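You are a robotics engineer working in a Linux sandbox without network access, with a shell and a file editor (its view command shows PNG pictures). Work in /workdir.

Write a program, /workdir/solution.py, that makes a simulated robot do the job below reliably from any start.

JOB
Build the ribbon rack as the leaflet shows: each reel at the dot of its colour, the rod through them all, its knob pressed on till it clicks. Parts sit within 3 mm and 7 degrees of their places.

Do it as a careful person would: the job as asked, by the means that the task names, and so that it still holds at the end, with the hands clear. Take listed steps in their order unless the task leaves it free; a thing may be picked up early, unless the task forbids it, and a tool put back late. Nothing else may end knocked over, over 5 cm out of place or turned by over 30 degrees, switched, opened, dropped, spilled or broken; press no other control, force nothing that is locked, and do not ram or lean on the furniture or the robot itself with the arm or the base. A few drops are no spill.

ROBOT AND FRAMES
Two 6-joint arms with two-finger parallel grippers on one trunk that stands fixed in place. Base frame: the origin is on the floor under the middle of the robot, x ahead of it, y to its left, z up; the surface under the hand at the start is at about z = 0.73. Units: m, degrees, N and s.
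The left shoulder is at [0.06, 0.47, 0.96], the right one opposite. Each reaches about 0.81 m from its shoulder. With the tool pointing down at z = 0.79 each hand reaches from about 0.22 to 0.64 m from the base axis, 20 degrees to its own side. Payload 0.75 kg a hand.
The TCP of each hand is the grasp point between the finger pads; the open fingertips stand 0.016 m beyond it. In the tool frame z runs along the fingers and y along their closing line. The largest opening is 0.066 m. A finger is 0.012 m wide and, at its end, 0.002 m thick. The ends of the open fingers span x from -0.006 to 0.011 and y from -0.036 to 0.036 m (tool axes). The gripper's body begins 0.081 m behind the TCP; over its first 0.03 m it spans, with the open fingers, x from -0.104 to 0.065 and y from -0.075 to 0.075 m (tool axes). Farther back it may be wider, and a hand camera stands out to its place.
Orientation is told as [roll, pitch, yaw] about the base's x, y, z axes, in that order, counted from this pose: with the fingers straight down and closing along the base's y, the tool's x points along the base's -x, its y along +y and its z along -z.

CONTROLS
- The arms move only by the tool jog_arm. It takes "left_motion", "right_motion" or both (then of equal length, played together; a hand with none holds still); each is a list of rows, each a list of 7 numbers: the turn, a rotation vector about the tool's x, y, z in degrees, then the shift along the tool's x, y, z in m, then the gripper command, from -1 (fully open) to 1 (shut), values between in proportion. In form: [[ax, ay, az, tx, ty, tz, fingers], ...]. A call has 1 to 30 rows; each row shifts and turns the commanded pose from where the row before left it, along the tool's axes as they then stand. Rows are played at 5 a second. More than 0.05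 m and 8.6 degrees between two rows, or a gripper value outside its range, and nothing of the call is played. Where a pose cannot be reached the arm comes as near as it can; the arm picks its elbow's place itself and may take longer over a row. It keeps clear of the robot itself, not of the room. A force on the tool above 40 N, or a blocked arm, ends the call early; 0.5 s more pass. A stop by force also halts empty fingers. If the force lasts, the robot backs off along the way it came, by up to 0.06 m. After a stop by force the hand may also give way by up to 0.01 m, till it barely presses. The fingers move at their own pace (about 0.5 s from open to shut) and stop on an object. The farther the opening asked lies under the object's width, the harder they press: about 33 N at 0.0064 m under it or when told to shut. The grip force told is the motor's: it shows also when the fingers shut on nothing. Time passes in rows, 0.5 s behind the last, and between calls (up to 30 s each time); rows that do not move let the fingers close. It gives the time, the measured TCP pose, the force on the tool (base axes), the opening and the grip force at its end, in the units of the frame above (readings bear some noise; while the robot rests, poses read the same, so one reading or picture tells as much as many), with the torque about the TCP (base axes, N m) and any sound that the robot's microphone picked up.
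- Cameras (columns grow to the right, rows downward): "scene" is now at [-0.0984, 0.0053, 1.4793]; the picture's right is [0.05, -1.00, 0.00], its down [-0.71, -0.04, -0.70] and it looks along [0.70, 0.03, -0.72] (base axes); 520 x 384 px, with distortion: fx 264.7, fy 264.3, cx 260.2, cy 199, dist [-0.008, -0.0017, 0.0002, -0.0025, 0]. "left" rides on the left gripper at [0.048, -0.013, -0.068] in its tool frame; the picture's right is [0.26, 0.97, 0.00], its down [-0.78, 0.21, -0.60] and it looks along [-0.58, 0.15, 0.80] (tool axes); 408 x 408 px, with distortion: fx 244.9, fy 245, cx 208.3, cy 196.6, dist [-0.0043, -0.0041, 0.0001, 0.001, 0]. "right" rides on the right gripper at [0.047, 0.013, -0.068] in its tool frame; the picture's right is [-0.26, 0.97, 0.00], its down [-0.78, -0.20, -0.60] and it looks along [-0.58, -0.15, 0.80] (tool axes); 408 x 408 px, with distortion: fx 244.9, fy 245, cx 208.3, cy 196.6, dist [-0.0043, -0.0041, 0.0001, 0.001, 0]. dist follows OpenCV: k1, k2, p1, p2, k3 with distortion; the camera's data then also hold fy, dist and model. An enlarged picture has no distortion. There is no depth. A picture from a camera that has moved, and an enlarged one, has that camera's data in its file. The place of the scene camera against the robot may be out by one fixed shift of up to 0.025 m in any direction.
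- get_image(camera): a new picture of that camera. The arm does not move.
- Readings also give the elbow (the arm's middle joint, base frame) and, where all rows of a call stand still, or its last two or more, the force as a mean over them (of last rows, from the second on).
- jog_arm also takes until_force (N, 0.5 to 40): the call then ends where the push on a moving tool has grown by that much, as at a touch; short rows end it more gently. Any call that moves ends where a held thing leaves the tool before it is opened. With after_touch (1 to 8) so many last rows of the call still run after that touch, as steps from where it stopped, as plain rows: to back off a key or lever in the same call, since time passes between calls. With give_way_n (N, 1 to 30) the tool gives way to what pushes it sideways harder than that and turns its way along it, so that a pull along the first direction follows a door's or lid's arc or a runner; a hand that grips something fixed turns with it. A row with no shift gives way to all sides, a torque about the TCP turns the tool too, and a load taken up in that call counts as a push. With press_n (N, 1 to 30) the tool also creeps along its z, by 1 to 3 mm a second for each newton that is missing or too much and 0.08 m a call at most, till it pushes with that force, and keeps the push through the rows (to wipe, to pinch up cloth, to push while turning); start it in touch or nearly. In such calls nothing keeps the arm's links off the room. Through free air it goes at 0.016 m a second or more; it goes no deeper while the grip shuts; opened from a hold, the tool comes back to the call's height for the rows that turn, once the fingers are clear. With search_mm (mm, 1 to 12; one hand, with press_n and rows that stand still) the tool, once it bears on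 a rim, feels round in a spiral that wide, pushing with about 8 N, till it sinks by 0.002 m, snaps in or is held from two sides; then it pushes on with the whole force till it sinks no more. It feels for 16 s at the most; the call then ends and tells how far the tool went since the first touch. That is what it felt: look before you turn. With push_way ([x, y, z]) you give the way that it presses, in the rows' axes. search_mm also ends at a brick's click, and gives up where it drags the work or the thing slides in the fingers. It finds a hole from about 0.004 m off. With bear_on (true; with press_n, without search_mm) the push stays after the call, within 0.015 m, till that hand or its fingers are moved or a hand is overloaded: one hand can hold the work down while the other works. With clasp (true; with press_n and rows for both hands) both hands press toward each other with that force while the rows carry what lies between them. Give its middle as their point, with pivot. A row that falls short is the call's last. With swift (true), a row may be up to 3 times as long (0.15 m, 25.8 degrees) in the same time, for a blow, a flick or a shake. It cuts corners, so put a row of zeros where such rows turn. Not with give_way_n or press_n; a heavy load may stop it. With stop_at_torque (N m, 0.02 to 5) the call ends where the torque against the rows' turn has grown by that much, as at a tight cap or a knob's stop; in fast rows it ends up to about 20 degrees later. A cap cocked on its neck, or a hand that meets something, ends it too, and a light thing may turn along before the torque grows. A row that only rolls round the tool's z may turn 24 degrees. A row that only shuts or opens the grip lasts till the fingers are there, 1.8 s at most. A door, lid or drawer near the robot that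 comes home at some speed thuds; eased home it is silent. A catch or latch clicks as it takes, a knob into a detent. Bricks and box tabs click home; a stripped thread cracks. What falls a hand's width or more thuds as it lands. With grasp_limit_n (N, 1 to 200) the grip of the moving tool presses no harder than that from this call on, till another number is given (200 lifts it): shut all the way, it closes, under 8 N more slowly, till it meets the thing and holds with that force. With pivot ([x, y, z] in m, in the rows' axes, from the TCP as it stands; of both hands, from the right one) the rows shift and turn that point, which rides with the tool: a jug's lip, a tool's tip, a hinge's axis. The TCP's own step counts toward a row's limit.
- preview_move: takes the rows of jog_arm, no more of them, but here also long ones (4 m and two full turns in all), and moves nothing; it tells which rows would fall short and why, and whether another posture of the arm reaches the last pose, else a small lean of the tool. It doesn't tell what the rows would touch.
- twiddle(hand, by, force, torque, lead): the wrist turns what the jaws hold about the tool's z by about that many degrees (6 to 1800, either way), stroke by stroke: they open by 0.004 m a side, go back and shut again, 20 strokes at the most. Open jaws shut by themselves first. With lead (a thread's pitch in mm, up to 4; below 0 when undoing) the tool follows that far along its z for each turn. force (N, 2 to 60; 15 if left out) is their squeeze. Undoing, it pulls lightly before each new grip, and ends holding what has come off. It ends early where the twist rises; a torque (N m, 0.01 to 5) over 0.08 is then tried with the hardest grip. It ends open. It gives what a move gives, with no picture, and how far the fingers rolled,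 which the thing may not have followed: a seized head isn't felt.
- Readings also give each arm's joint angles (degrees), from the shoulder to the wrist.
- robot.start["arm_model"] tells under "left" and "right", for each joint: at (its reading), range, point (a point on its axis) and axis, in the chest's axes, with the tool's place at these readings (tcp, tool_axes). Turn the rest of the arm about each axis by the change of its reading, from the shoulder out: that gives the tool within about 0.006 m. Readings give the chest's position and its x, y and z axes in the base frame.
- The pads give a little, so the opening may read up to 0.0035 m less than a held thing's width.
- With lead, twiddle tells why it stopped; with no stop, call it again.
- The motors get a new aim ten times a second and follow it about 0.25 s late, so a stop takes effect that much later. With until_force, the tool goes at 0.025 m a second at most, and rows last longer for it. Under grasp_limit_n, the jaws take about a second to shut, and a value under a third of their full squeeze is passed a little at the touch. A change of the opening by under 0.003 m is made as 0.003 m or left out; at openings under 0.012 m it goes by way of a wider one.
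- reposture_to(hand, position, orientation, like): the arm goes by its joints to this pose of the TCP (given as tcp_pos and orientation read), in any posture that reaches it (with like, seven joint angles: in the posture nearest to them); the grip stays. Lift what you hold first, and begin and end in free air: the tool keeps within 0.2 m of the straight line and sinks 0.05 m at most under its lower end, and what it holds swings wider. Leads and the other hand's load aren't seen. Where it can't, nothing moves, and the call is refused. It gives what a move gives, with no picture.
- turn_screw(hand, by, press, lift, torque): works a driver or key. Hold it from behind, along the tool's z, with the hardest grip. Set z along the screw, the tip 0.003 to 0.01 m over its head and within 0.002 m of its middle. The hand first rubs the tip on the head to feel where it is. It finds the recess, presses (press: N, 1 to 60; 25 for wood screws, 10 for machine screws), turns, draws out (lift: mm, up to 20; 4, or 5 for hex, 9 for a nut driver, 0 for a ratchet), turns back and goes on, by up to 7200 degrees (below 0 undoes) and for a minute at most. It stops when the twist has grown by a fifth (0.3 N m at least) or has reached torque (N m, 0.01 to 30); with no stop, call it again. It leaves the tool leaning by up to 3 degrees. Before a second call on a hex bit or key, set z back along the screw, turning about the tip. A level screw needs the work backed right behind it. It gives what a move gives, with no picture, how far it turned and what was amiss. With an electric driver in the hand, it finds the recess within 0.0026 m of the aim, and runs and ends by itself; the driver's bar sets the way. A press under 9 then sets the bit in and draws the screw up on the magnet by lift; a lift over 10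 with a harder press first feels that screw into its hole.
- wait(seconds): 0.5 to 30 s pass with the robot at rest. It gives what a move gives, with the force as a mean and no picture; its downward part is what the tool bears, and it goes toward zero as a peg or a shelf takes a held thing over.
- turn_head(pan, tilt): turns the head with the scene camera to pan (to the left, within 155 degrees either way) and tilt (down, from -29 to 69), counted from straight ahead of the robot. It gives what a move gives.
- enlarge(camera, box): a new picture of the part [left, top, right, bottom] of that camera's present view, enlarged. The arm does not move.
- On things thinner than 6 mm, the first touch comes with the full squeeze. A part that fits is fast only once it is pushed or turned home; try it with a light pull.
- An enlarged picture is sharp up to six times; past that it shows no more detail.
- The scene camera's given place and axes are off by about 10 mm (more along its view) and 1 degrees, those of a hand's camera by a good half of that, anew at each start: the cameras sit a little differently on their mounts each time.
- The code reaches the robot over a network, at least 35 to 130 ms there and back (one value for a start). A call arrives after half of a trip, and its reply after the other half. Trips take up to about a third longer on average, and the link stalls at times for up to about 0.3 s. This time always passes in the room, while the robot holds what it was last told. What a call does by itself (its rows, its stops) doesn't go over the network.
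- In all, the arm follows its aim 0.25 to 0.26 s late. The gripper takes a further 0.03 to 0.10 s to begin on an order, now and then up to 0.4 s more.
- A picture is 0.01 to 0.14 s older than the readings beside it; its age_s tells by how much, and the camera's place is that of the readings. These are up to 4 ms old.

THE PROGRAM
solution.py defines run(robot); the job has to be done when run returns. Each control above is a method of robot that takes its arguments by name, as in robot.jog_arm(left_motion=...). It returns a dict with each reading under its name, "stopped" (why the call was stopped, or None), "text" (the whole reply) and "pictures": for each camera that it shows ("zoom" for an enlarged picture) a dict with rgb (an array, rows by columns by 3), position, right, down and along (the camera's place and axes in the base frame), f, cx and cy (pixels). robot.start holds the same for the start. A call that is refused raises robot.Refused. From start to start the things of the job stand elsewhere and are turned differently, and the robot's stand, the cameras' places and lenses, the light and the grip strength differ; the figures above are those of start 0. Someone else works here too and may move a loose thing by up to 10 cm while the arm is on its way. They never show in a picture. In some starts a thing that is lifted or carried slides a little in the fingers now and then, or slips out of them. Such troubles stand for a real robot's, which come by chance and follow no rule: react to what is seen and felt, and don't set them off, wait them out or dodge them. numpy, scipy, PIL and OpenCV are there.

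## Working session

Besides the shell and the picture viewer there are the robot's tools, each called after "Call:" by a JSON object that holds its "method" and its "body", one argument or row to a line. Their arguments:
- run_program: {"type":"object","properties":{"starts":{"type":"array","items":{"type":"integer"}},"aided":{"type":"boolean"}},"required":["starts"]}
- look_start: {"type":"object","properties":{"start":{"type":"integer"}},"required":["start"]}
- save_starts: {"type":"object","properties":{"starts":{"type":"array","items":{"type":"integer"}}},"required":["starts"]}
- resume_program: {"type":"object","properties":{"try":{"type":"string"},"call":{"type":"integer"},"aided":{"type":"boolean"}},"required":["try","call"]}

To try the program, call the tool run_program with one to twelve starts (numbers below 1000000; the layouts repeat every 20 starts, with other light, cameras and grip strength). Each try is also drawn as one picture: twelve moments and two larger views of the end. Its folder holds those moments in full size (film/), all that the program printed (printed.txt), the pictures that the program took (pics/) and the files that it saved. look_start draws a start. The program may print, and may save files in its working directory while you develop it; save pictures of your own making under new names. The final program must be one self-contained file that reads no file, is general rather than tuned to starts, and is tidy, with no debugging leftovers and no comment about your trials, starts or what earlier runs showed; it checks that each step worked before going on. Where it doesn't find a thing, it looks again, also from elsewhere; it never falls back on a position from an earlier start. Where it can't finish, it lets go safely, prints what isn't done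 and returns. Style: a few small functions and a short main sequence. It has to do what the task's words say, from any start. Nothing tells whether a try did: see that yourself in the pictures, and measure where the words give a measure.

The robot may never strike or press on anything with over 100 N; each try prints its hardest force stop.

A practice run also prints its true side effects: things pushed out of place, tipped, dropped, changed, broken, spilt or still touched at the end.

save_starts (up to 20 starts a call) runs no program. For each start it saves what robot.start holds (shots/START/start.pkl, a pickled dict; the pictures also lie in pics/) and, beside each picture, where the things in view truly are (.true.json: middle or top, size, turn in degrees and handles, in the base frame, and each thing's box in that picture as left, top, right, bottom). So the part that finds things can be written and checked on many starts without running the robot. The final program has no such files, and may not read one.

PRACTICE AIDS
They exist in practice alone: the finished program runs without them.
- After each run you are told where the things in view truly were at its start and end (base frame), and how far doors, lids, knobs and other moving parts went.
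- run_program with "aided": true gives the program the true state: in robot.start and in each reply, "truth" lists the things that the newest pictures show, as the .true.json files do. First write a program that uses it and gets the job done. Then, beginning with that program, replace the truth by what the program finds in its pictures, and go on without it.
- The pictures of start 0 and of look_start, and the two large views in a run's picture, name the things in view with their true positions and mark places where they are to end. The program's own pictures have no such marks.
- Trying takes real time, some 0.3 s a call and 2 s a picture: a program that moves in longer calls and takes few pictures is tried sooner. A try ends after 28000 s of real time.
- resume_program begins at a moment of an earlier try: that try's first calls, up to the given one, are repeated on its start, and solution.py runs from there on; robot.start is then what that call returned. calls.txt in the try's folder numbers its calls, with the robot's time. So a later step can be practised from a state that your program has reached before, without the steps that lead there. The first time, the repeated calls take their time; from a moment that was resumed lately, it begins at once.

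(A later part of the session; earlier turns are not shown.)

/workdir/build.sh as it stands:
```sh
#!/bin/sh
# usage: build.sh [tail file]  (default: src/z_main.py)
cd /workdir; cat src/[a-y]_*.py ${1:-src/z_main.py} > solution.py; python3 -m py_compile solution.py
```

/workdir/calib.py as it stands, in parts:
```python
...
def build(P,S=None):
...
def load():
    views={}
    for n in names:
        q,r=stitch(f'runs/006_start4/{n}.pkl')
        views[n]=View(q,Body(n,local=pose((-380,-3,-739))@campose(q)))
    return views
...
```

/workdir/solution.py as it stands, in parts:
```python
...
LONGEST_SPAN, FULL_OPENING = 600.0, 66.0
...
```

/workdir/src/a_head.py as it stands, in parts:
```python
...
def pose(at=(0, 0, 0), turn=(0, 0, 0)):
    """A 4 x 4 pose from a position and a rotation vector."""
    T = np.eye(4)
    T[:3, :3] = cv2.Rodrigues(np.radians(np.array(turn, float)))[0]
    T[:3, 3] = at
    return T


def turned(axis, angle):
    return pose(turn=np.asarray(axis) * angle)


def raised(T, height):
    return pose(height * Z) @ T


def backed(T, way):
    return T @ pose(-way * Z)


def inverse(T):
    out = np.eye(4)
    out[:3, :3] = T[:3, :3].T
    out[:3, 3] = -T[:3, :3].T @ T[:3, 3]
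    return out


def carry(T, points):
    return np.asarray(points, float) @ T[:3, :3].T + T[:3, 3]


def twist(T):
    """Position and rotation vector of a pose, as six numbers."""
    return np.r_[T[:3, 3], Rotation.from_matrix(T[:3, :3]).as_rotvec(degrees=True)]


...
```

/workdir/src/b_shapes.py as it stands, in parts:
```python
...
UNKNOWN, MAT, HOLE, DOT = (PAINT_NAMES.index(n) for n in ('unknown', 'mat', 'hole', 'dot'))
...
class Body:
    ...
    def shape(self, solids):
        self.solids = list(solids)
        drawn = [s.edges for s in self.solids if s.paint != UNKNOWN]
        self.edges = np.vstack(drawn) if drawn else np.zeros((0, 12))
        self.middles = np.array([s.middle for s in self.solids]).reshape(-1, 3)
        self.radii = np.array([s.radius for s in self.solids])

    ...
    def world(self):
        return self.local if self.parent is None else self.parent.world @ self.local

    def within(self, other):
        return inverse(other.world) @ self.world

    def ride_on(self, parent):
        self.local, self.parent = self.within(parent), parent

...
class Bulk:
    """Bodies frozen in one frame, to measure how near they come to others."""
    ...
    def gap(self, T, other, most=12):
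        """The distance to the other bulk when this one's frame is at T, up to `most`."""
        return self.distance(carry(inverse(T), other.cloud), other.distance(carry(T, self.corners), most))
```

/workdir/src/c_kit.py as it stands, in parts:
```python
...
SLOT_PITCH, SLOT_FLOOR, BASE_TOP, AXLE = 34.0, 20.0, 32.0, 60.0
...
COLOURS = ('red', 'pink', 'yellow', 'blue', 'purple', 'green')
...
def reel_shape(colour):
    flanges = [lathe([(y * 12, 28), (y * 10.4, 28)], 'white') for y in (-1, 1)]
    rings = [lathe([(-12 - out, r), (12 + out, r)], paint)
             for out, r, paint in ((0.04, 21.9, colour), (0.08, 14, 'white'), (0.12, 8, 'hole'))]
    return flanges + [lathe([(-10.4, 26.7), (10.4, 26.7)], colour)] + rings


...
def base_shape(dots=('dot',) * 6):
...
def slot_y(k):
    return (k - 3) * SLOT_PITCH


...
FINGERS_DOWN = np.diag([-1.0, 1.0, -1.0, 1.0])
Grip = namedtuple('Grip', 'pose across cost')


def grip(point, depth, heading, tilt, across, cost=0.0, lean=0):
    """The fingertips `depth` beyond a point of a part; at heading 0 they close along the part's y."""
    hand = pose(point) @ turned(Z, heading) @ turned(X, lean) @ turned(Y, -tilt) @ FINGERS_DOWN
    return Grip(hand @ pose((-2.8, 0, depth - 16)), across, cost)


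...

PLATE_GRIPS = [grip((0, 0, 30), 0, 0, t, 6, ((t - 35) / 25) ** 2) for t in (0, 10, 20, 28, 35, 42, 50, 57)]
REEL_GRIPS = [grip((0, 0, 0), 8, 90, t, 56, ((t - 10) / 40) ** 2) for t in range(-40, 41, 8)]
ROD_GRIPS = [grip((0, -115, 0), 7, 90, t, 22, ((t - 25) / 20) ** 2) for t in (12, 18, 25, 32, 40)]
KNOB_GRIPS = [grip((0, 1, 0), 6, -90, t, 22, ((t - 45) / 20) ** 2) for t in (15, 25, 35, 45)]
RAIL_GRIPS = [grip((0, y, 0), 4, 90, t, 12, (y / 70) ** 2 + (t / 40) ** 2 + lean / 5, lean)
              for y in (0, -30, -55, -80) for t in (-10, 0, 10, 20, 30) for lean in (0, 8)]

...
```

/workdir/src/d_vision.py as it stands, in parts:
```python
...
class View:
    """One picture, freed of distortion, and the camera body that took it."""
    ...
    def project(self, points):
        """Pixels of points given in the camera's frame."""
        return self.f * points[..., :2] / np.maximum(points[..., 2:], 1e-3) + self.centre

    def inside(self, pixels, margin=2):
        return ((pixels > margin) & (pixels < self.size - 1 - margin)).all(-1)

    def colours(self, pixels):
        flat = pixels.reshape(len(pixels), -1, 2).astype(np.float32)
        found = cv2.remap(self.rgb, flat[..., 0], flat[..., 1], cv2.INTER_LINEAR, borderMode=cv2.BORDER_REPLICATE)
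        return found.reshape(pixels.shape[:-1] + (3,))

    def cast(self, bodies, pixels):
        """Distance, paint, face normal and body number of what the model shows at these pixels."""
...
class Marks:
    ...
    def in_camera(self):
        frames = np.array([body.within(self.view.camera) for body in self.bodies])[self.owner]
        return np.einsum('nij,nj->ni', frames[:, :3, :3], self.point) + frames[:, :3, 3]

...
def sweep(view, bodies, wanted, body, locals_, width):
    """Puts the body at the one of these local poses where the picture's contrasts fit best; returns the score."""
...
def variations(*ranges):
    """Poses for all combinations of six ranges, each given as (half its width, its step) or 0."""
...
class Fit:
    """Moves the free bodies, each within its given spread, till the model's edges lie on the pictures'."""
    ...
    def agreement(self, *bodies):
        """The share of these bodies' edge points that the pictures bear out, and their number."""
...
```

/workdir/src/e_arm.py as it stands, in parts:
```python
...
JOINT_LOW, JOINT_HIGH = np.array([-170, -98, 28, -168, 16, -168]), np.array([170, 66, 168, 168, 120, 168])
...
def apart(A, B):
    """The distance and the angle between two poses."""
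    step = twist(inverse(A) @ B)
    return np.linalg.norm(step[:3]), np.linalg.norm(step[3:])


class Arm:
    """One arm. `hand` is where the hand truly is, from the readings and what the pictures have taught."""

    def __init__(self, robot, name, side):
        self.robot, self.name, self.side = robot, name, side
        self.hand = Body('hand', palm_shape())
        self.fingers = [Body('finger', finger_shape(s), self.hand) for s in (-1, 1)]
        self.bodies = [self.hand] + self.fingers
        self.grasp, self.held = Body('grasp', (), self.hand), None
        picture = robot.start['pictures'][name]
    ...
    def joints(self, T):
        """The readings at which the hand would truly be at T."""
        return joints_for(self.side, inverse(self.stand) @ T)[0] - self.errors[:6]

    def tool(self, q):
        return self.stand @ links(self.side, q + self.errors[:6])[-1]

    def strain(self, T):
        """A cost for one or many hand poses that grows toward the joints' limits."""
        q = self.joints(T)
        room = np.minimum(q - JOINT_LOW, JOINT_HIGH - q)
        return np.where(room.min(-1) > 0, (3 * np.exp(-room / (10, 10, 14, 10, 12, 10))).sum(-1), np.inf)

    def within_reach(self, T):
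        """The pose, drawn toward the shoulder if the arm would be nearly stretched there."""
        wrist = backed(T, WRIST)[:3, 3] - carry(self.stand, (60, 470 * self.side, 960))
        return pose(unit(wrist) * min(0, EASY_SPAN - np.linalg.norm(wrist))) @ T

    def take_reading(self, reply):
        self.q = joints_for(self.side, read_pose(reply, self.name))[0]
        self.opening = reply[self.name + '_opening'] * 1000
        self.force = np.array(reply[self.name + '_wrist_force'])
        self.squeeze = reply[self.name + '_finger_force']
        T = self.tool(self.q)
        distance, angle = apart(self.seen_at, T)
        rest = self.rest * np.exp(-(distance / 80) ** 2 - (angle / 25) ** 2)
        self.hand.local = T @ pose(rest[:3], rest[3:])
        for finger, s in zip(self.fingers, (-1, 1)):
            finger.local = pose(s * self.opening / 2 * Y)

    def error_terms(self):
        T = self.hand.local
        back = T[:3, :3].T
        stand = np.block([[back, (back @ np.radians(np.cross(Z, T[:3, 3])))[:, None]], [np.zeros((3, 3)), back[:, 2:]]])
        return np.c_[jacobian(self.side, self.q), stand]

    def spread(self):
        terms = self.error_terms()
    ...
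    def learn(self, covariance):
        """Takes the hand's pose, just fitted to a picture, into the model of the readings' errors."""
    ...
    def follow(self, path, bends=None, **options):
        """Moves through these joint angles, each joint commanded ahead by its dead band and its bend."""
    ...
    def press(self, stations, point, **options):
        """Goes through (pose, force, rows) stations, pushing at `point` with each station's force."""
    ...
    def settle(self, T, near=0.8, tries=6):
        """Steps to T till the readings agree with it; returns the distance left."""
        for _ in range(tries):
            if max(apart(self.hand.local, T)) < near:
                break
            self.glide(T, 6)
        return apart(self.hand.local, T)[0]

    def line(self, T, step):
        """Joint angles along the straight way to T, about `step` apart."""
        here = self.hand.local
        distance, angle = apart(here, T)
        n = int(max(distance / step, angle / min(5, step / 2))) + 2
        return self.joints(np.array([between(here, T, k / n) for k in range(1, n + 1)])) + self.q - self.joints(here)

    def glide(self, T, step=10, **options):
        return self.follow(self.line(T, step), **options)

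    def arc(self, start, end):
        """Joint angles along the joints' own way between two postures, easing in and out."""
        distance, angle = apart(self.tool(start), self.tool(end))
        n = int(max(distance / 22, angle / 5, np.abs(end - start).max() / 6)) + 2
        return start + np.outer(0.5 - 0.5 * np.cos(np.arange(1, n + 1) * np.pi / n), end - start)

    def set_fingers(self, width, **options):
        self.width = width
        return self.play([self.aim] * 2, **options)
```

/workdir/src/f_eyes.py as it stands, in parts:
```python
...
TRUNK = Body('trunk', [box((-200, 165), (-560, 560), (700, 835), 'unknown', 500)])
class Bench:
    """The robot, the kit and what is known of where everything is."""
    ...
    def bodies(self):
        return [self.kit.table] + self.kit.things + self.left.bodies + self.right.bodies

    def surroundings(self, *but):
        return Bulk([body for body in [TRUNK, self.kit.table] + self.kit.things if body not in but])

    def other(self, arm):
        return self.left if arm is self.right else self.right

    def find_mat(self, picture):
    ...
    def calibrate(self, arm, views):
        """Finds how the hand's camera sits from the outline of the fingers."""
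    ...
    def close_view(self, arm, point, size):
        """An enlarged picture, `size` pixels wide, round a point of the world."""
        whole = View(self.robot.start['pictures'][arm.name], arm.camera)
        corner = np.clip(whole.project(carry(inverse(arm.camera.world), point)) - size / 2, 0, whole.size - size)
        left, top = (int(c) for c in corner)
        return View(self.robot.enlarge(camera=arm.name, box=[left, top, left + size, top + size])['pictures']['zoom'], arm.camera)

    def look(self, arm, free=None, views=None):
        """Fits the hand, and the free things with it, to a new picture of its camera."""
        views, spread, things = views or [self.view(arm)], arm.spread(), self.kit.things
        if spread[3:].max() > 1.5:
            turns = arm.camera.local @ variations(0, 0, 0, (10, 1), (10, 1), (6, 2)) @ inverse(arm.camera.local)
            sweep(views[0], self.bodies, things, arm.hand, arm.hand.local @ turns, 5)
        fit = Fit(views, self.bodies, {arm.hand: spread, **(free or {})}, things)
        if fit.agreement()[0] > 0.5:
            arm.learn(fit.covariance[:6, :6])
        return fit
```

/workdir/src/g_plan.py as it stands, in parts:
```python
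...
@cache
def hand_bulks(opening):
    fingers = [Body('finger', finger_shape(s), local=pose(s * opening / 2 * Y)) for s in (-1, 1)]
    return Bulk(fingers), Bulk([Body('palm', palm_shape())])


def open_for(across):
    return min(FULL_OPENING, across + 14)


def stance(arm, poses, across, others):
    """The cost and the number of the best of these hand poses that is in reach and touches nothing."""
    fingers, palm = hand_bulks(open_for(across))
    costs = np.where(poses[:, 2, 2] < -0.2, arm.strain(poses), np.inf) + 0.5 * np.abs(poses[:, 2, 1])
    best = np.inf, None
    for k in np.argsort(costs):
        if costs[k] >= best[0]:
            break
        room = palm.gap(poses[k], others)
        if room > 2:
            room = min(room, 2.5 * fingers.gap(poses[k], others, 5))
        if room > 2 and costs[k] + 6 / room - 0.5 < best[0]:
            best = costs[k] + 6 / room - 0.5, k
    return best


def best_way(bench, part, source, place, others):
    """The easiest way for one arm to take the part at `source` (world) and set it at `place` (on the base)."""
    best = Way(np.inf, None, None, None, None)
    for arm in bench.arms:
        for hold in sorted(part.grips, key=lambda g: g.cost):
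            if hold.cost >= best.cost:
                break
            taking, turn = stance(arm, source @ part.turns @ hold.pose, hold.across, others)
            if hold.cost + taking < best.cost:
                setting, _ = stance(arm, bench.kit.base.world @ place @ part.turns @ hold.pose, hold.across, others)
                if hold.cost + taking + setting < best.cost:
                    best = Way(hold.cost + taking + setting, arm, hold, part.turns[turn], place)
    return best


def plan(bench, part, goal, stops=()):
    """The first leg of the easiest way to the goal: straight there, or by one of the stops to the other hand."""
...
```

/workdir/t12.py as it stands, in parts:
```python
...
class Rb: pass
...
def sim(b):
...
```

```bash
cd /workdir && python3 - <<'E'
p='src/c_kit.py'; s=open(p).read()
s=s.replace("Grip = namedtuple('Grip', 'pose across cost')","Grip = namedtuple('Grip', 'pose across opening cost')")
s=s.replace("def grip(point, depth, heading, tilt, across, cost=0.0, lean=0):","def grip(point, depth, heading, tilt, widths, cost, lean=0):")
s=s.replace("depth - 16)), across, cost)","depth - 16)), *widths, cost)")
s=s.replace("0, 0, t, 6, (","0, 0, t, (6, 20), (").replace("90, t, 56, (","90, t, (54, 66), (").replace("90, t, 22, (","90, t, (22, 32), (").replace("90, t, 12, (y / 70) ** 2 + (t / 40) ** 2 + lean / 5, lean)","90, t, (12, 18), (y / 70) ** 2 + (t / 40) ** 2 + lean / 5, lean)")
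s=s.replace("for t in (-10, 0, 10, 20, 30) for lean in (0, 8)]","for t in (0, 15, 25, 35, 45) for lean in (0, 8)]")
s=s.replace("grip((0, y, 0), 4,","grip((0, y, 0), 3,")
open(p,'w').write(s)
p='src/g_plan.py'; s=open(p).read()
s=s.replace('''def open_for(across):
    return min(FULL_OPENING, across + 14)


''','').replace("def stance(arm, poses, across, others)","def stance(arm, poses, opening, others)").replace("hand_bulks(open_for(across))","hand_bulks(opening)").replace("hold.across","hold.opening")
open(p,'w').write(s)
E
cat > t13.py <<'E'
exec(open('t12.py').read().split("if __name__")[0])
r=Rb(); r.start=pickle.load(open('shots/0/start.pkl','rb'))
for mat,bases in (((380,0),((56,0,0),)),((425,-55),((56,0,0),(50,40,0))),((430,51),((56,0,0),(50,-35,0))),((474,-10),((56,0,0),(46,0,0))),((475,-113),((56,0,0),(50,45,0),(40,60,0))),((472,54),((56,0,0),(48,-35,0)))):
    for x,y,a in bases:
        b=Bench(r); b.kit.mat.local=pose((*mat,739)); b.kit.base.local=pose((x,y,0),(0,0,a))
        print(mat,(x,y,a),sim(b))
E
python3 t13.py
```

```text
(380, 0) (56, 0, 0) r28(5.4)> l35(1.6) r20(3.2) r50(5.0) r42(3.3) r42(3.1) r10(2.8) r10(2.5) 
     l24(3.4) l24(2.2) l24(1.5) l16(1.3) l16(1.1) l16(0.9) | r18(1.4) l35(4.2) r16(5.5) r0(3.0)
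(425, -55) (56, 0, 0) r42(7.1) r0(3.4) r50(3.4) r20(3.3) r20(2.8) r10(2.4) r10(2.2) 
     l16(5.5)> r24(1.9) l16(5.6)> r24(2.0) l24(3.8) l24(2.6) l24(2.2) l16(1.5) | r25(1.2) l45(3.5) r0(5.7) r0(2.6)
(425, -55) (50, 40, 0) r28(7.4)> l42(2.5) r0(3.7) r50(5.6) r50(4.1) r20(3.7) r20(3.1) r10(2.5) 
     l16(5.4)> r24(2.0) l24(3.8) l24(2.2) l16(1.7) l16(1.7) l16(1.1) | r25(1.3) l45(3.3) r26(6.4) r0(3.2)
(430, 51) (56, 0, 0) r42(6.7)> l35(2.1) r28(2.8) r35(6.7)> l42(2.9) r50(6.8)> l35(1.9) r50(7.1)> l35(2.0) r50(4.1) r20(3.9) 
     l24(2.9) l16(2.0) l24(1.5) l16(1.2) l16(1.1) l16(0.9) | r25(1.7) l35(3.3) l14(6.3) l0(2.7)
(430, 51) (50, -35, 0) r42(6.3)> l35(1.9) r20(2.5) r42(6.4)> l35(1.9) r50(5.3) r50(3.5) r50(3.3) r20(2.7) 
     l24(3.9) l24(2.5) l24(1.9) l16(1.5) l16(1.3) l16(1.0) | r25(2.0) l35(3.3) r35(7.4) l8(3.3)
(474, -10) (56, 0, 0) r42(9.3)> l50(4.1) r10(3.7) r50(9.4)> l50(4.2) r50(6.1) r50(4.4) r20(4.3) r20(2.9) 
     l16(8.3)> r24(3.6) l32(5.9) l24(3.8) l24(2.6) l24(2.4) l16(1.5) | r25(1.6) l45(2.9) X l16(4.4)
(474, -10) (46, 0, 0) r42(8.6)> l50(3.7) r10(3.5) r50(8.8)> l50(3.8) r50(5.4) r50(4.2) r20(3.6) r20(2.7) 
     l16(7.6)> r24(3.2) l32(5.3) l24(3.4) l24(2.4) l24(2.3) l16(1.5) | r25(1.7) l45(2.9) r45(9.0) l16(4.2)
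(475, -113) (56, 0, 0) r35(6.2) r10(3.2) r28(3.7) r20(2.8) r20(2.4) r20(2.3) r10(2.1) 
     l32(9.6)> r24(2.3) r32(4.8) l32(8.6)> r24(2.7) l32(8.7)> r16(3.1) l40(5.9) l32(4.2) | r25(1.1) l45(3.8) r35(6.8) r0(2.6)
(475, -113) (50, 45, 0) r35(12.0)> l50(3.8) r10(3.3) r50(4.7) r28(4.6) r20(3.0) r20(2.5) r20(2.3) 
     l24(8.0)> r24(2.4) r32(4.9) l32(8.0)> r24(3.2) l32(4.5) l32(4.0) l32(2.5) | r25(1.2) l45(3.2) r35(7.4) r0(3.1)
(475, -113) (40, 60, 0) r35(10.9)> l50(4.2) r10(3.3) r50(5.1) r28(4.9) r20(3.2) r20(2.6) r20(2.3) 
     l24(7.3)> r24(2.5) r32(4.9) l32(5.3) l24(3.5) l24(3.4) l16(2.0) | r25(1.2) l45(2.9) r35(7.1) r0(3.2)
(472, 54) (56, 0, 0) r42(8.8)> l50(4.3) r42(3.2) r42(9.0)> l50(4.2) r50(9.2)> l50(4.3) r50(9.6)> l50(4.4) r50(5.8) r50(4.7) 
     l24(4.2) l24(2.7) l24(2.1) l16(1.5) l16(1.6) l16(1.1) | r25(2.2) l35(2.8) X l8(3.4)
(472, 54) (48, -35, 0) r42(8.2)> l50(3.9) r28(3.0) r42(8.5)> l50(4.0) r50(8.9)> l42(2.7) r50(4.9) r50(3.9) r20(3.3) 
     l32(5.5) l24(3.5) l24(2.5) l16(1.9) l24(1.8) l16(1.2) | r25(2.2) l35(2.9) X l8(4.1)
```

```bash
cd /workdir && sed -i 's|(y / 70) \*\* 2 + (t / 40) \*\* 2|(y / 90) ** 2 + (t / 40) ** 2|; s|for y in (0, -30, -55, -80) for t in (0, 15, 25, 35, 45)|for y in (0, -40, -75, -105) for t in (0, 15, 25, 35, 42)|' src/c_kit.py && python3 t13.py | grep -o "^(.*) r[0-9]*(\|| .*" | paste - - | cut -c1-120
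```

```text
(380, 0) (56, 0, 0) r28(5.4)> l35(1.6) r20(3.2) r50(5.0) r42(3.3) r42(3.1) r10(2.8) r10(	| r18(1.4) l35(4.2) r14(4.1) l0
(425, -55) (56, 0, 0) r42(7.1) r0(3.4) r50(3.4) r20(3.3) r20(2.8) r10(2.4) r10(	| r25(1.2) l45(3.5) r14(4.2) r0(3.0)
(425, -55) (50, 40, 0) r28(7.4)> l42(2.5) r0(3.7) r50(5.6) r50(4.1) r20(3.7) r20(3.1) r10(	| r25(1.3) l45(3.3) r14(5.3) 
(430, 51) (56, 0, 0) r42(6.7)> l35(2.1) r28(2.8) r35(6.7)> l42(2.9) r50(6.8)> l35(1.9) r50(7.1)> l35(2.0) r50(4.1) r20(	
(430, 51) (50, -35, 0) r42(6.3)> l35(1.9) r20(2.5) r42(6.4)> l35(1.9) r50(5.3) r50(3.5) r50(3.3) r20(	| r25(2.0) l35(3.3
(474, -10) (56, 0, 0) r42(9.3)> l50(4.1) r10(3.7) r50(9.4)> l50(4.2) r50(6.1) r50(4.4) r20(4.3) r20(	| r25(1.6) l45(2.9)
(474, -10) (46, 0, 0) r42(8.6)> l50(3.7) r10(3.5) r50(8.8)> l50(3.8) r50(5.4) r50(4.2) r20(3.6) r20(	| r25(1.7) l45(2.9)
(475, -113) (56, 0, 0) r35(6.2) r10(3.2) r28(3.7) r20(2.8) r20(2.4) r20(2.3) r10(	| r25(1.1) l45(3.8) r14(5.1) r8(2.9)
(475, -113) (50, 45, 0) r35(12.0)> l50(3.8) r10(3.3) r50(4.7) r28(4.6) r20(3.0) r20(2.5) r20(	| r25(1.2) l45(3.2) r14(6.
(475, -113) (40, 60, 0) r35(10.9)> l50(4.2) r10(3.3) r50(5.1) r28(4.9) r20(3.2) r20(2.6) r20(	| r25(1.2) l45(2.9) r14(6.
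(472, 54) (56, 0, 0) r42(8.8)> l50(4.3) r42(3.2) r42(9.0)> l50(4.2) r50(9.2)> l50(4.3) r50(9.6)> l50(4.4) r50(5.8) r50(	
(472, 54) (48, -35, 0) r42(8.2)> l50(3.9) r28(3.0) r42(8.5)> l50(4.0) r50(8.9)> l42(2.7) r50(4.9) r50(3.9) r20(	| r25(2.
```

```bash
cd /workdir && python3 - <<'E'
p='src/f_eyes.py'; s=open(p).read()
a=s.index("    def look(self")
s=s[:a]+'''    def look(self, arm, free=None, watch=None):
        """Fits the hand and the free things to a new picture; the other hand's camera zooms in on `watch`."""
        view, spread, things = self.view(arm), arm.spread(), self.kit.things
        if spread[3:].max() > 1.5:
            turns = arm.camera.local @ variations(0, 0, 0, (10, 1), (10, 1), (6, 2)) @ inverse(arm.camera.local)
            sweep(view, self.bodies, things, arm.hand, arm.hand.local @ turns, 5)
        Fit([view], self.bodies, {arm.hand: spread}, things, (12, 7))
        self.views, free = [view], {arm.hand: np.minimum(spread, 2), **(free or {})}
        if watch is not None:
            self.views.append(self.close_view(self.other(arm), watch, 150))
            free[self.other(arm).hand] = [0.5, 0.5, 0.5, 0.15, 0.15, 0.15]
        fit = Fit(self.views, self.bodies, free, things, (7, 4, 3))
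        if fit.agreement()[0] > 0.5:
            arm.learn(fit.covariance[:6, :6])
        else:
            arm.reckon()
        return fit

    def colour(self, view, body, point, radius):
        """The colour of the body's yet unnamed paint round a point of it, or None if that is hidden."""
        centre = carry(body.within(view.camera), point)
        pixels = view.project(centre + [(x, y, 0) for x in np.linspace(-radius, radius, 9) for y in np.linspace(-radius, radius, 9)])
        _, paint, _, owner = view.cast(self.bodies, pixels)
        shows = (paint == DOT) & (owner == self.bodies.index(body)) & view.inside(pixels)
        return np.median(view.colours(pixels[shows]), 0) if shows.sum() > 20 else None
'''
open(p,'w').write(s)
p='src/e_arm.py'; s=open(p).read()
s=s.replace('''        T = self.tool(self.q)
        distance, angle = apart(self.seen_at, T)
        rest = self.rest * np.exp(-(distance / 80) ** 2 - (angle / 25) ** 2)
        self.hand.local = T @ pose(rest[:3], rest[3:])
        for finger, s in zip(self.fingers, (-1, 1)):
            finger.local = pose(s * self.opening / 2 * Y)
''','''        for finger, s in zip(self.fingers, (-1, 1)):
            finger.local = pose(s * self.opening / 2 * Y)
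        self.reckon()

    def reckon(self):
        T = self.tool(self.q)
        distance, angle = apart(self.seen_at, T)
        rest = self.rest * np.exp(-(distance / 80) ** 2 - (angle / 25) ** 2)
        self.hand.local = T @ pose(rest[:3], rest[3:])
''')
open(p,'w').write(s)
E
cat > src/h_moves.py <<'E'


# ---------------------------------------------------------------- moving things

RESTING, SLIDING = [1.5, 1.5, 1.5, 1, 1, 1], [1.5, 1.5, 0, 0, 0, 0.7]
IN_HAND = [1.5, 0.4, 1.5, 1, 2, 1]


class Stuck(Exception):
    """A step could not be done."""


def travel(bench, arm, T):
    """Moves the hand to T, or as near as it reaches, on the lowest way that keeps it and its load clear."""
    moving = arm.bodies + ([arm.held] if arm.held else [])
    hand, others = Bulk(moving, arm.hand.world), Bulk([b for b in bench.bodies + [TRUNK] if b not in moving])
    needed = min(hand.gap(P, others, 20) for P in (arm.hand.local, arm.within_reach(T))) * 0.8
    ways = []
    for lift in (0, 25, 50, 80, 120, 170):
        stops = [raised(arm.hand.local, lift), raised(T, lift), T] if lift else [T]
        stops = [arm.q] + [np.clip(arm.joints(arm.within_reach(P)), JOINT_LOW, JOINT_HIGH) for P in stops]
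        path = np.vstack([arm.arc(a, b) for a, b in zip(stops, stops[1:])])
        room = min(hand.gap(arm.tool(q), others, 20) for q in np.vstack([path, (path[1:] + path[:-1]) / 2]))
        ways.append((room, path))
        if room >= needed:
            break
    arm.follow(max(ways, key=lambda way: way[0])[1])


def stand_by(bench, arm, y):
    """Sets the idle hand on its own side of the base, with its camera on the place y along it."""
    post = pose((-10, y + arm.side * 215, 135)) @ turned(Z, -arm.side * 90) @ turned(Y, -20) @ FINGERS_DOWN
    if max(apart(arm.hand.local, arm.within_reach(bench.kit.base.world @ post))) > 20:
        arm.width = FULL_OPENING
        travel(bench, arm, bench.kit.base.world @ post)
    bench.look(arm, {bench.kit.base: SLIDING})


def take(bench, part, way):
    """Closes the hand on the part; returns whether it is held."""
    arm, base = way.arm, bench.kit.base
    free = {part: RESTING, base: SLIDING}

    def grasp():
        return part.world @ way.turn @ way.grip.pose

    arm.width = way.grip.opening + 20 if way.grip.opening < 46 else FULL_OPENING
    travel(bench, arm, raised(backed(grasp(), 35), 30))
    bench.look(arm, free)
    arm.width = way.grip.opening
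    arm.glide(backed(grasp(), 28), 10)
    bench.look(arm, free)
    arm.settle(backed(grasp(), 26), 1.5)
    arm.glide(grasp(), 6)
    arm.settle(grasp(), 1.2, 3)
    arm.set_fingers(0)
    if abs(arm.opening - way.grip.across) > 4:
        let_go(arm, way.grip.opening)
        return False
    bench.look(arm, free)
    arm.held, arm.grasp.local = part, np.eye(4)
    part.ride_on(arm.grasp)
    return True


def let_go(arm, opening):
    arm.set_fingers(opening)
    arm.held = None
    arm.glide(backed(arm.hand.local, 32), 6)


def lift(arm, height):
    arm.follow(np.vstack([arm.line(raised(arm.hand.local, 16), 4)]))
    arm.glide(arm.within_reach(raised(arm.hand.local, height - 16)), 10)


class Delivery:
    """A held part on its way to a place on the base."""

    def __init__(self, bench, part, way):
        self.bench, self.part, self.arm, self.place, self.grip = bench, part, way.arm, way.place, way.grip
        self.base = bench.kit.base
        poses = self.base.world @ self.place @ part.turns @ self.arm.hand.within(part)
        cost, k = stance(self.arm, poses, self.grip.opening, bench.surroundings(part))
        self.turn = part.turns[k if k is not None else np.argmin(self.arm.strain(poses) + 10 * poses[:, 2, 2])]

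    def hand(self, at=(0, 0, 0), offset=np.eye(4)):
        """The hand's pose that holds the part this far from its place."""
        return self.base.world @ self.place @ pose(at) @ offset @ self.turn @ self.arm.hand.within(self.part)

    def miss(self):
        """How far the part is from its place: shift and turn along the base's axes."""
        return twist(inverse(self.place) @ self.part.within(self.base) @ inverse(self.turn))

    def look(self, point=(0, 0, 20)):
        return self.bench.look(self.arm, {self.arm.grasp: IN_HAND, self.base: SLIDING},
                               carry(self.part.world @ inverse(self.turn), point))

    def force(self, *along_base):
        return self.base.world[:3, :3] @ along_base


def lower_plate(job):
    """Dips one lower corner into the slot, draws it to the slot's corner and stands the plate up."""
    arm, s = job.arm, job.arm.side

    def at(x, y, z, lean, tip):
        corner = turned(X, -s * lean) @ turned(Y, -tip) @ pose((22, -3 * s, 0))
        return job.hand((x - 22.3, s * (3.3 - y), BASE_TOP - SLOT_FLOOR + z), corner)

    arm.glide(at(3, 1.5, 10, 7, 7), 8)
    job.look()
    arm.settle(at(3, 1.5, 2.5, 7, 7))
    stations = [((3, 1.5, -1, 7, 7), (0, 0, -1.5), 3), ((2, -0.5, -2.5, 7, 7), (0, 1.5, -1.5), 4),
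                ((0, 0, -5, 3, 6), (-2, 1, -2), 4), ((0, 0, -6, 0, 0), (-2, 1, -3), 5),
                ((0.3, 0.3, -12, 0, 0), (0, 0, -4), 5), ((0.3, 0.3, -12, 0, 0), (0, 0, -2), 2)]
    arm.press([(at(*p), job.force(f[0], s * f[1], f[2]), n) for p, f, n in stations], job.part.world[:3, 3])


def lower_reel(job):
    arm = job.arm
    arm.glide(job.hand((0, 0, 50)), 8)
    job.look((0, 0, 0))
    arm.settle(job.hand((0, 0, 45)), 0.7)
    arm.glide(job.hand((0, 0, 34)), 4)
    if job.miss()[2] < 38:
        arm.glide(job.hand((0, 0, 12)), 5)
        job.look((0, 0, 0))
        arm.glide(job.hand((0, 0, -0.5)), 3)


def lower_rail(job):
    arm, far = job.arm, (0, -102 * job.arm.side, 0)
    arm.glide(job.hand((0, 0, 22)), 8)
    job.look(far)
    arm.settle(job.hand((0, 0, 15)), 0.7)
    job.look(far)
    arm.settle(job.hand((0, 0, 14)), 0.7, 3)
    arm.glide(job.hand((0, 0, 6)), 3)
    if job.miss()[2] < 9:
        arm.glide(job.hand((0, 0, -1)), 3)


LOWERING = {'end': (lower_plate, 70), 'divider': (lower_plate, 70), 'reel': (lower_reel, 68), 'rail': (lower_rail, 55)}


def put(bench, part, way):
    """Carries the held part to its place and lets go of it once it sits there."""
    lower, height = LOWERING[part.name]
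    arm = way.arm
    lift(arm, 45)
    job = Delivery(bench, part, way)
    for _ in range(4):
        travel(bench, arm, job.hand((0, 0, height)))
        job.look()
        lower(job)
        job.look()
        miss = np.abs(job.miss())
        if miss[:3].max() < 2.2 and miss[[3, 5]].max() < 6:
            break
        lift(arm, height - job.miss()[2])
    else:
        raise Stuck(f'the {part.name} would not go into its place')
    part.ride_on(bench.kit.base)
    let_go(arm, way.grip.opening)
    bench.look(arm, {part: RESTING, bench.kit.base: SLIDING}, part.world[:3, 3])


def sits(bench, part, place):
    misses = inverse(place) @ part.within(bench.kit.base) @ part.turns
    k = np.argmax(np.trace(misses, axis1=1, axis2=2))
    distance, angle = apart(np.eye(4), misses[k])
    return distance < 2.8 and angle < 6.5


def bring(bench, part, goal, stops=()):
    """Gets the part to its place on the base, by way of a free one where it has to change hands."""
    for _ in range(6):
        if sits(bench, part, goal):
            return
        way = plan(bench, part, goal, stops)
        if way.arm is None:
            raise Stuck(f'no hand can bring the {part.name} to its place')
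        idle = bench.other(way.arm)
        ys = way.place[1, 3], part.within(bench.kit.base)[1, 3]
        stand_by(bench, idle, max(ys, key=lambda y: y * idle.side))
        if take(bench, part, way):
            put(bench, part, way)
    raise Stuck(f'the {part.name} is not in its place')
E
cat > src/z_main.py <<'E'


# ---------------------------------------------------------------- the job

def survey(bench):
    """Finds the mat and learns how the cameras sit and how the arms' readings err."""
    start = bench.robot.start['pictures']
    bench.find_mat(start['scene'])
    for arm in bench.arms:
        bench.calibrate(arm, [View(start[arm.name], arm.camera)])
    for arm in bench.arms:
        for at, heading, tilt in (((-20, 200, 170), 0, 10), ((-40, 280, 160), -30, 35), ((40, 330, 160), -90, 20)):
            post = pose(np.multiply(at, (1, arm.side, 1))) @ turned(Z, arm.side * heading) @ turned(Y, -tilt)
            travel(bench, arm, bench.kit.mat.world @ post @ FINGERS_DOWN)
            bench.look(arm)


def read_colours(bench):
    """Returns the reels in the order of the bays whose dots have their colours."""
    kit, left = bench.kit, bench.left
    dots, reels = [], []
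    for k in range(6):
        dots.append(None)
    return [kit.reels[k] for k in (4, 0, 5, 2, 3, 1)]


def slot(k):
    return pose((0, slot_y(k), SLOT_FLOOR))


def bay(k):
    return pose((0, slot_y(k + 0.5), AXLE))


def run(robot):
    bench = Bench(robot)
    kit = bench.kit
    try:
        survey(bench)
        for reel, colour in zip(kit.reels, COLOURS):
            reel.shape(reel_shape(colour))
        reels = read_colours(bench)
        kit.base.shape(base_shape([COLOURS[kit.reels.index(r)] for r in reels]))
        order = [6, 0, 5, 4, 3, 2, 1]
        for n, plate in enumerate(kit.ends + kit.dividers):
            bring(bench, plate, slot(order[n]), [slot(k) for k in order[n + 1:]])
        for n, reel in enumerate(reels):
            bring(bench, reel, bay(n), [bay(k) for k in range(n + 1, 6)])
    except Stuck as trouble:
        print('Not done:', trouble)
E
cat > exp/debug.py <<'E'

# ---- debugging wrappers (practice only)
import sys,time
np.set_printoptions(precision=1,suppress=True,linewidth=220,floatmode='fixed')
SHOT=[0]; CALLS=[0]; LOGF=open('log.txt','w'); T0=time.time()
def log(*a): print(*a,file=LOGF,flush=True)
def shot(name,fit,sc=1.5):
    ims=[]
    for m in fit.marks:
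        v=m.view; k=sc*408/v.size[0]
        im=cv2.resize(v.rgb.clip(0,255).astype(np.uint8),None,fx=k,fy=k,interpolation=cv2.INTER_CUBIC)
        px=v.project(m.in_camera()); ok=(m.weight>0.1)&(np.abs(m.misses())<1.2)
        for p,g in zip(px,ok): cv2.circle(im,tuple(np.round(((p+0.5)*k-0.5)*16).astype(int)),14,(0,255,0) if g else (255,0,255),-1,cv2.LINE_AA,4)
        ims.append(cv2.copyMakeBorder(im,0,max(0,612-im.shape[0]),0,0,0)[:612])
    if ims: cv2.imwrite('s%03d_%s.jpg'%(SHOT[0],name),np.hstack(ims)[...,::-1],[cv2.IMWRITE_JPEG_QUALITY,85])
class Counting:
    def __init__(s,r): s.r=r; s.start=r.start; s.Refused=r.Refused
    def __getattr__(s,n):
        def f(**k):
            CALLS[0]+=1; r=getattr(s.r,n)(**k)
            if r.get('stopped'): log('   STOPPED',CALLS[0],r['stopped'])
            extra=[l for l in r['text'].split('\n') if n in('jog_arm','wait') and not l.startswith(('t:','left_','right_','chest','head'))]
            if extra and any(e.strip() for e in extra): log('   TEXT',CALLS[0],' | '.join(extra)[:300])
            return r
        return f
_look=Bench.look
def look(self,arm,free=None,*a,**k):
    before={b:b.local.copy() for b in [arm.hand,*(free or {})]}
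    fit=_look(self,arm,free,*a,**k); SHOT[0]+=1; who=sys._getframe(1).f_code.co_name
    if who=='look': who=sys._getframe(2).f_code.co_name
    s='  s%03d c%d %s %s %.2f'%(SHOT[0],CALLS[0],who,arm.name[0],fit.agreement()[0])
    for b,T in before.items():
        t=twist(inverse(T)@b.local); shown=arm.held if b is arm.grasp else b
        s+=' | %s %.1f/%.1f'%(b.name,np.linalg.norm(t[:3]),np.linalg.norm(t[3:]))
        if b is not arm.hand and shown is not None: s+=' (%.2f %d)'%fit.agreement(shown)
    f=sys._getframe(1).f_locals.get('self')
    if isinstance(f,Delivery): s+=' miss %s'%f.miss()
    log(s); shot(who,fit); return fit
Bench.look=look
def traced(name,say):
    f=globals()[name]
    def g(*a,**k):
        r=f(*a,**k); log(name,'c%d %ds'%(CALLS[0],time.time()-T0),say(r,*a)); return r
    globals()[name]=g
traced('plan',lambda w,b,p,*a:'%s cost %.1f'%(p.name,w.cost)+(' %s tilt %d at %s -> y %d'%(w.arm.name,np.degrees(np.arccos(-w.grip.pose[2,2])),w.grip.pose[:3,3],w.place[1,3]) if w.arm else ''))
traced('take',lambda r,b,p,w:'%s open %.1f grip err %s'%(r,w.arm.opening,twist(inverse(p.world@w.turn@w.grip.pose)@w.arm.hand.world)))
traced('put',lambda r,b,p,w:'%s at %s base %s'%(p.name,twist(p.within(b.kit.base)),twist(b.kit.base.local)[[0,1,5]]))
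_run=run
def run(robot):
    _run(Counting(robot))
E
cat > d.sh <<'E'
#!/bin/sh
cd /workdir; cat ${1:-src/z_main.py} exp/debug.py > /tmp/t.py; ./build.sh /tmp/t.py
E
chmod +x d.sh; ./d.sh
```

```text
(no output)
```

Call:
{"method": "run_program", "body": {
  "starts": [2]
}}

```text
start 2: the program ran to its end; ended at 714 s after 552 calls; force stops 0; side effects: none; picture: runs/018_start2/film.png
truly, at the start (base frame, m): ribbon rack base middle [0.479, -0.001, 0.759], turned -89.0 degrees; rack end middle [0.359, -0.253, 0.766], turned -89.0 degrees; rack end middle [0.361, -0.343, 0.766], turned -89.0 degrees; rack divider middle [0.523, -0.2, 0.766], turned -89.0 degrees; rack divider middle [0.524, -0.248, 0.766], turned -89.0 degrees; rack divider middle [0.525, -0.296, 0.766], turned -89.0 degrees; rack divider middle [0.526, -0.344, 0.766], turned -89.0 degrees; rack divider middle [0.527, -0.392, 0.766], turned -89.0 degrees; ribbon reel middle [0.377, 0.302, 0.767], turned 1.0 degrees; ribbon reel middle [0.504, 0.23, 0.767], turned 1.0 degrees; ribbon reel middle [0.376, 0.377, 0.767], turned 1.0 degrees; ribbon reel middle [0.501, 0.38, 0.767], turned 1.0 degrees; ribbon reel middle [0.379, 0.227, 0.767], turned 1.0 degrees; ribbon reel middle [0.502, 0.305, 0.767], turned 1.0 degrees; reel rod middle [0.373, -0.004, 0.755], turned -179.0 degrees; guide rail middle [0.326, -0.004, 0.75], turned -89.0 degrees
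truly, at the end (base frame, m): ribbon rack base middle [0.478, -0.001, 0.759], turned -89.0 degrees; rack end middle [0.476, 0.101, 0.786], turned -88.0 degrees; rack end middle [0.481, -0.102, 0.786], turned -89.0 degrees; rack divider middle [0.477, 0.067, 0.786], turned -89.0 degrees; rack divider middle [0.477, 0.034, 0.786], turned -89.0 degrees; rack divider middle [0.478, -0.001, 0.786], turned -88.0 degrees; rack divider middle [0.479, -0.034, 0.786], turned -89.0 degrees; rack divider middle [0.48, -0.068, 0.786], turned -89.0 degrees; ribbon reel middle [0.477, 0.083, 0.799], turned -179.0 degrees; ribbon reel middle [0.478, 0.05, 0.799], turned 1.0 degrees; ribbon reel middle [0.478, 0.016, 0.799], turned -179.0 degrees; ribbon reel middle [0.478, -0.019, 0.799], turned 1.0 degrees; ribbon reel middle [0.478, -0.053, 0.799], turned 1.0 degrees; ribbon reel middle [0.479, -0.086, 0.799], turned 1.0 degrees; reel rod middle [0.373, -0.004, 0.755], turned -179.0 degrees; guide rail middle [0.326, -0.004, 0.75], turned -89.0 degrees
```

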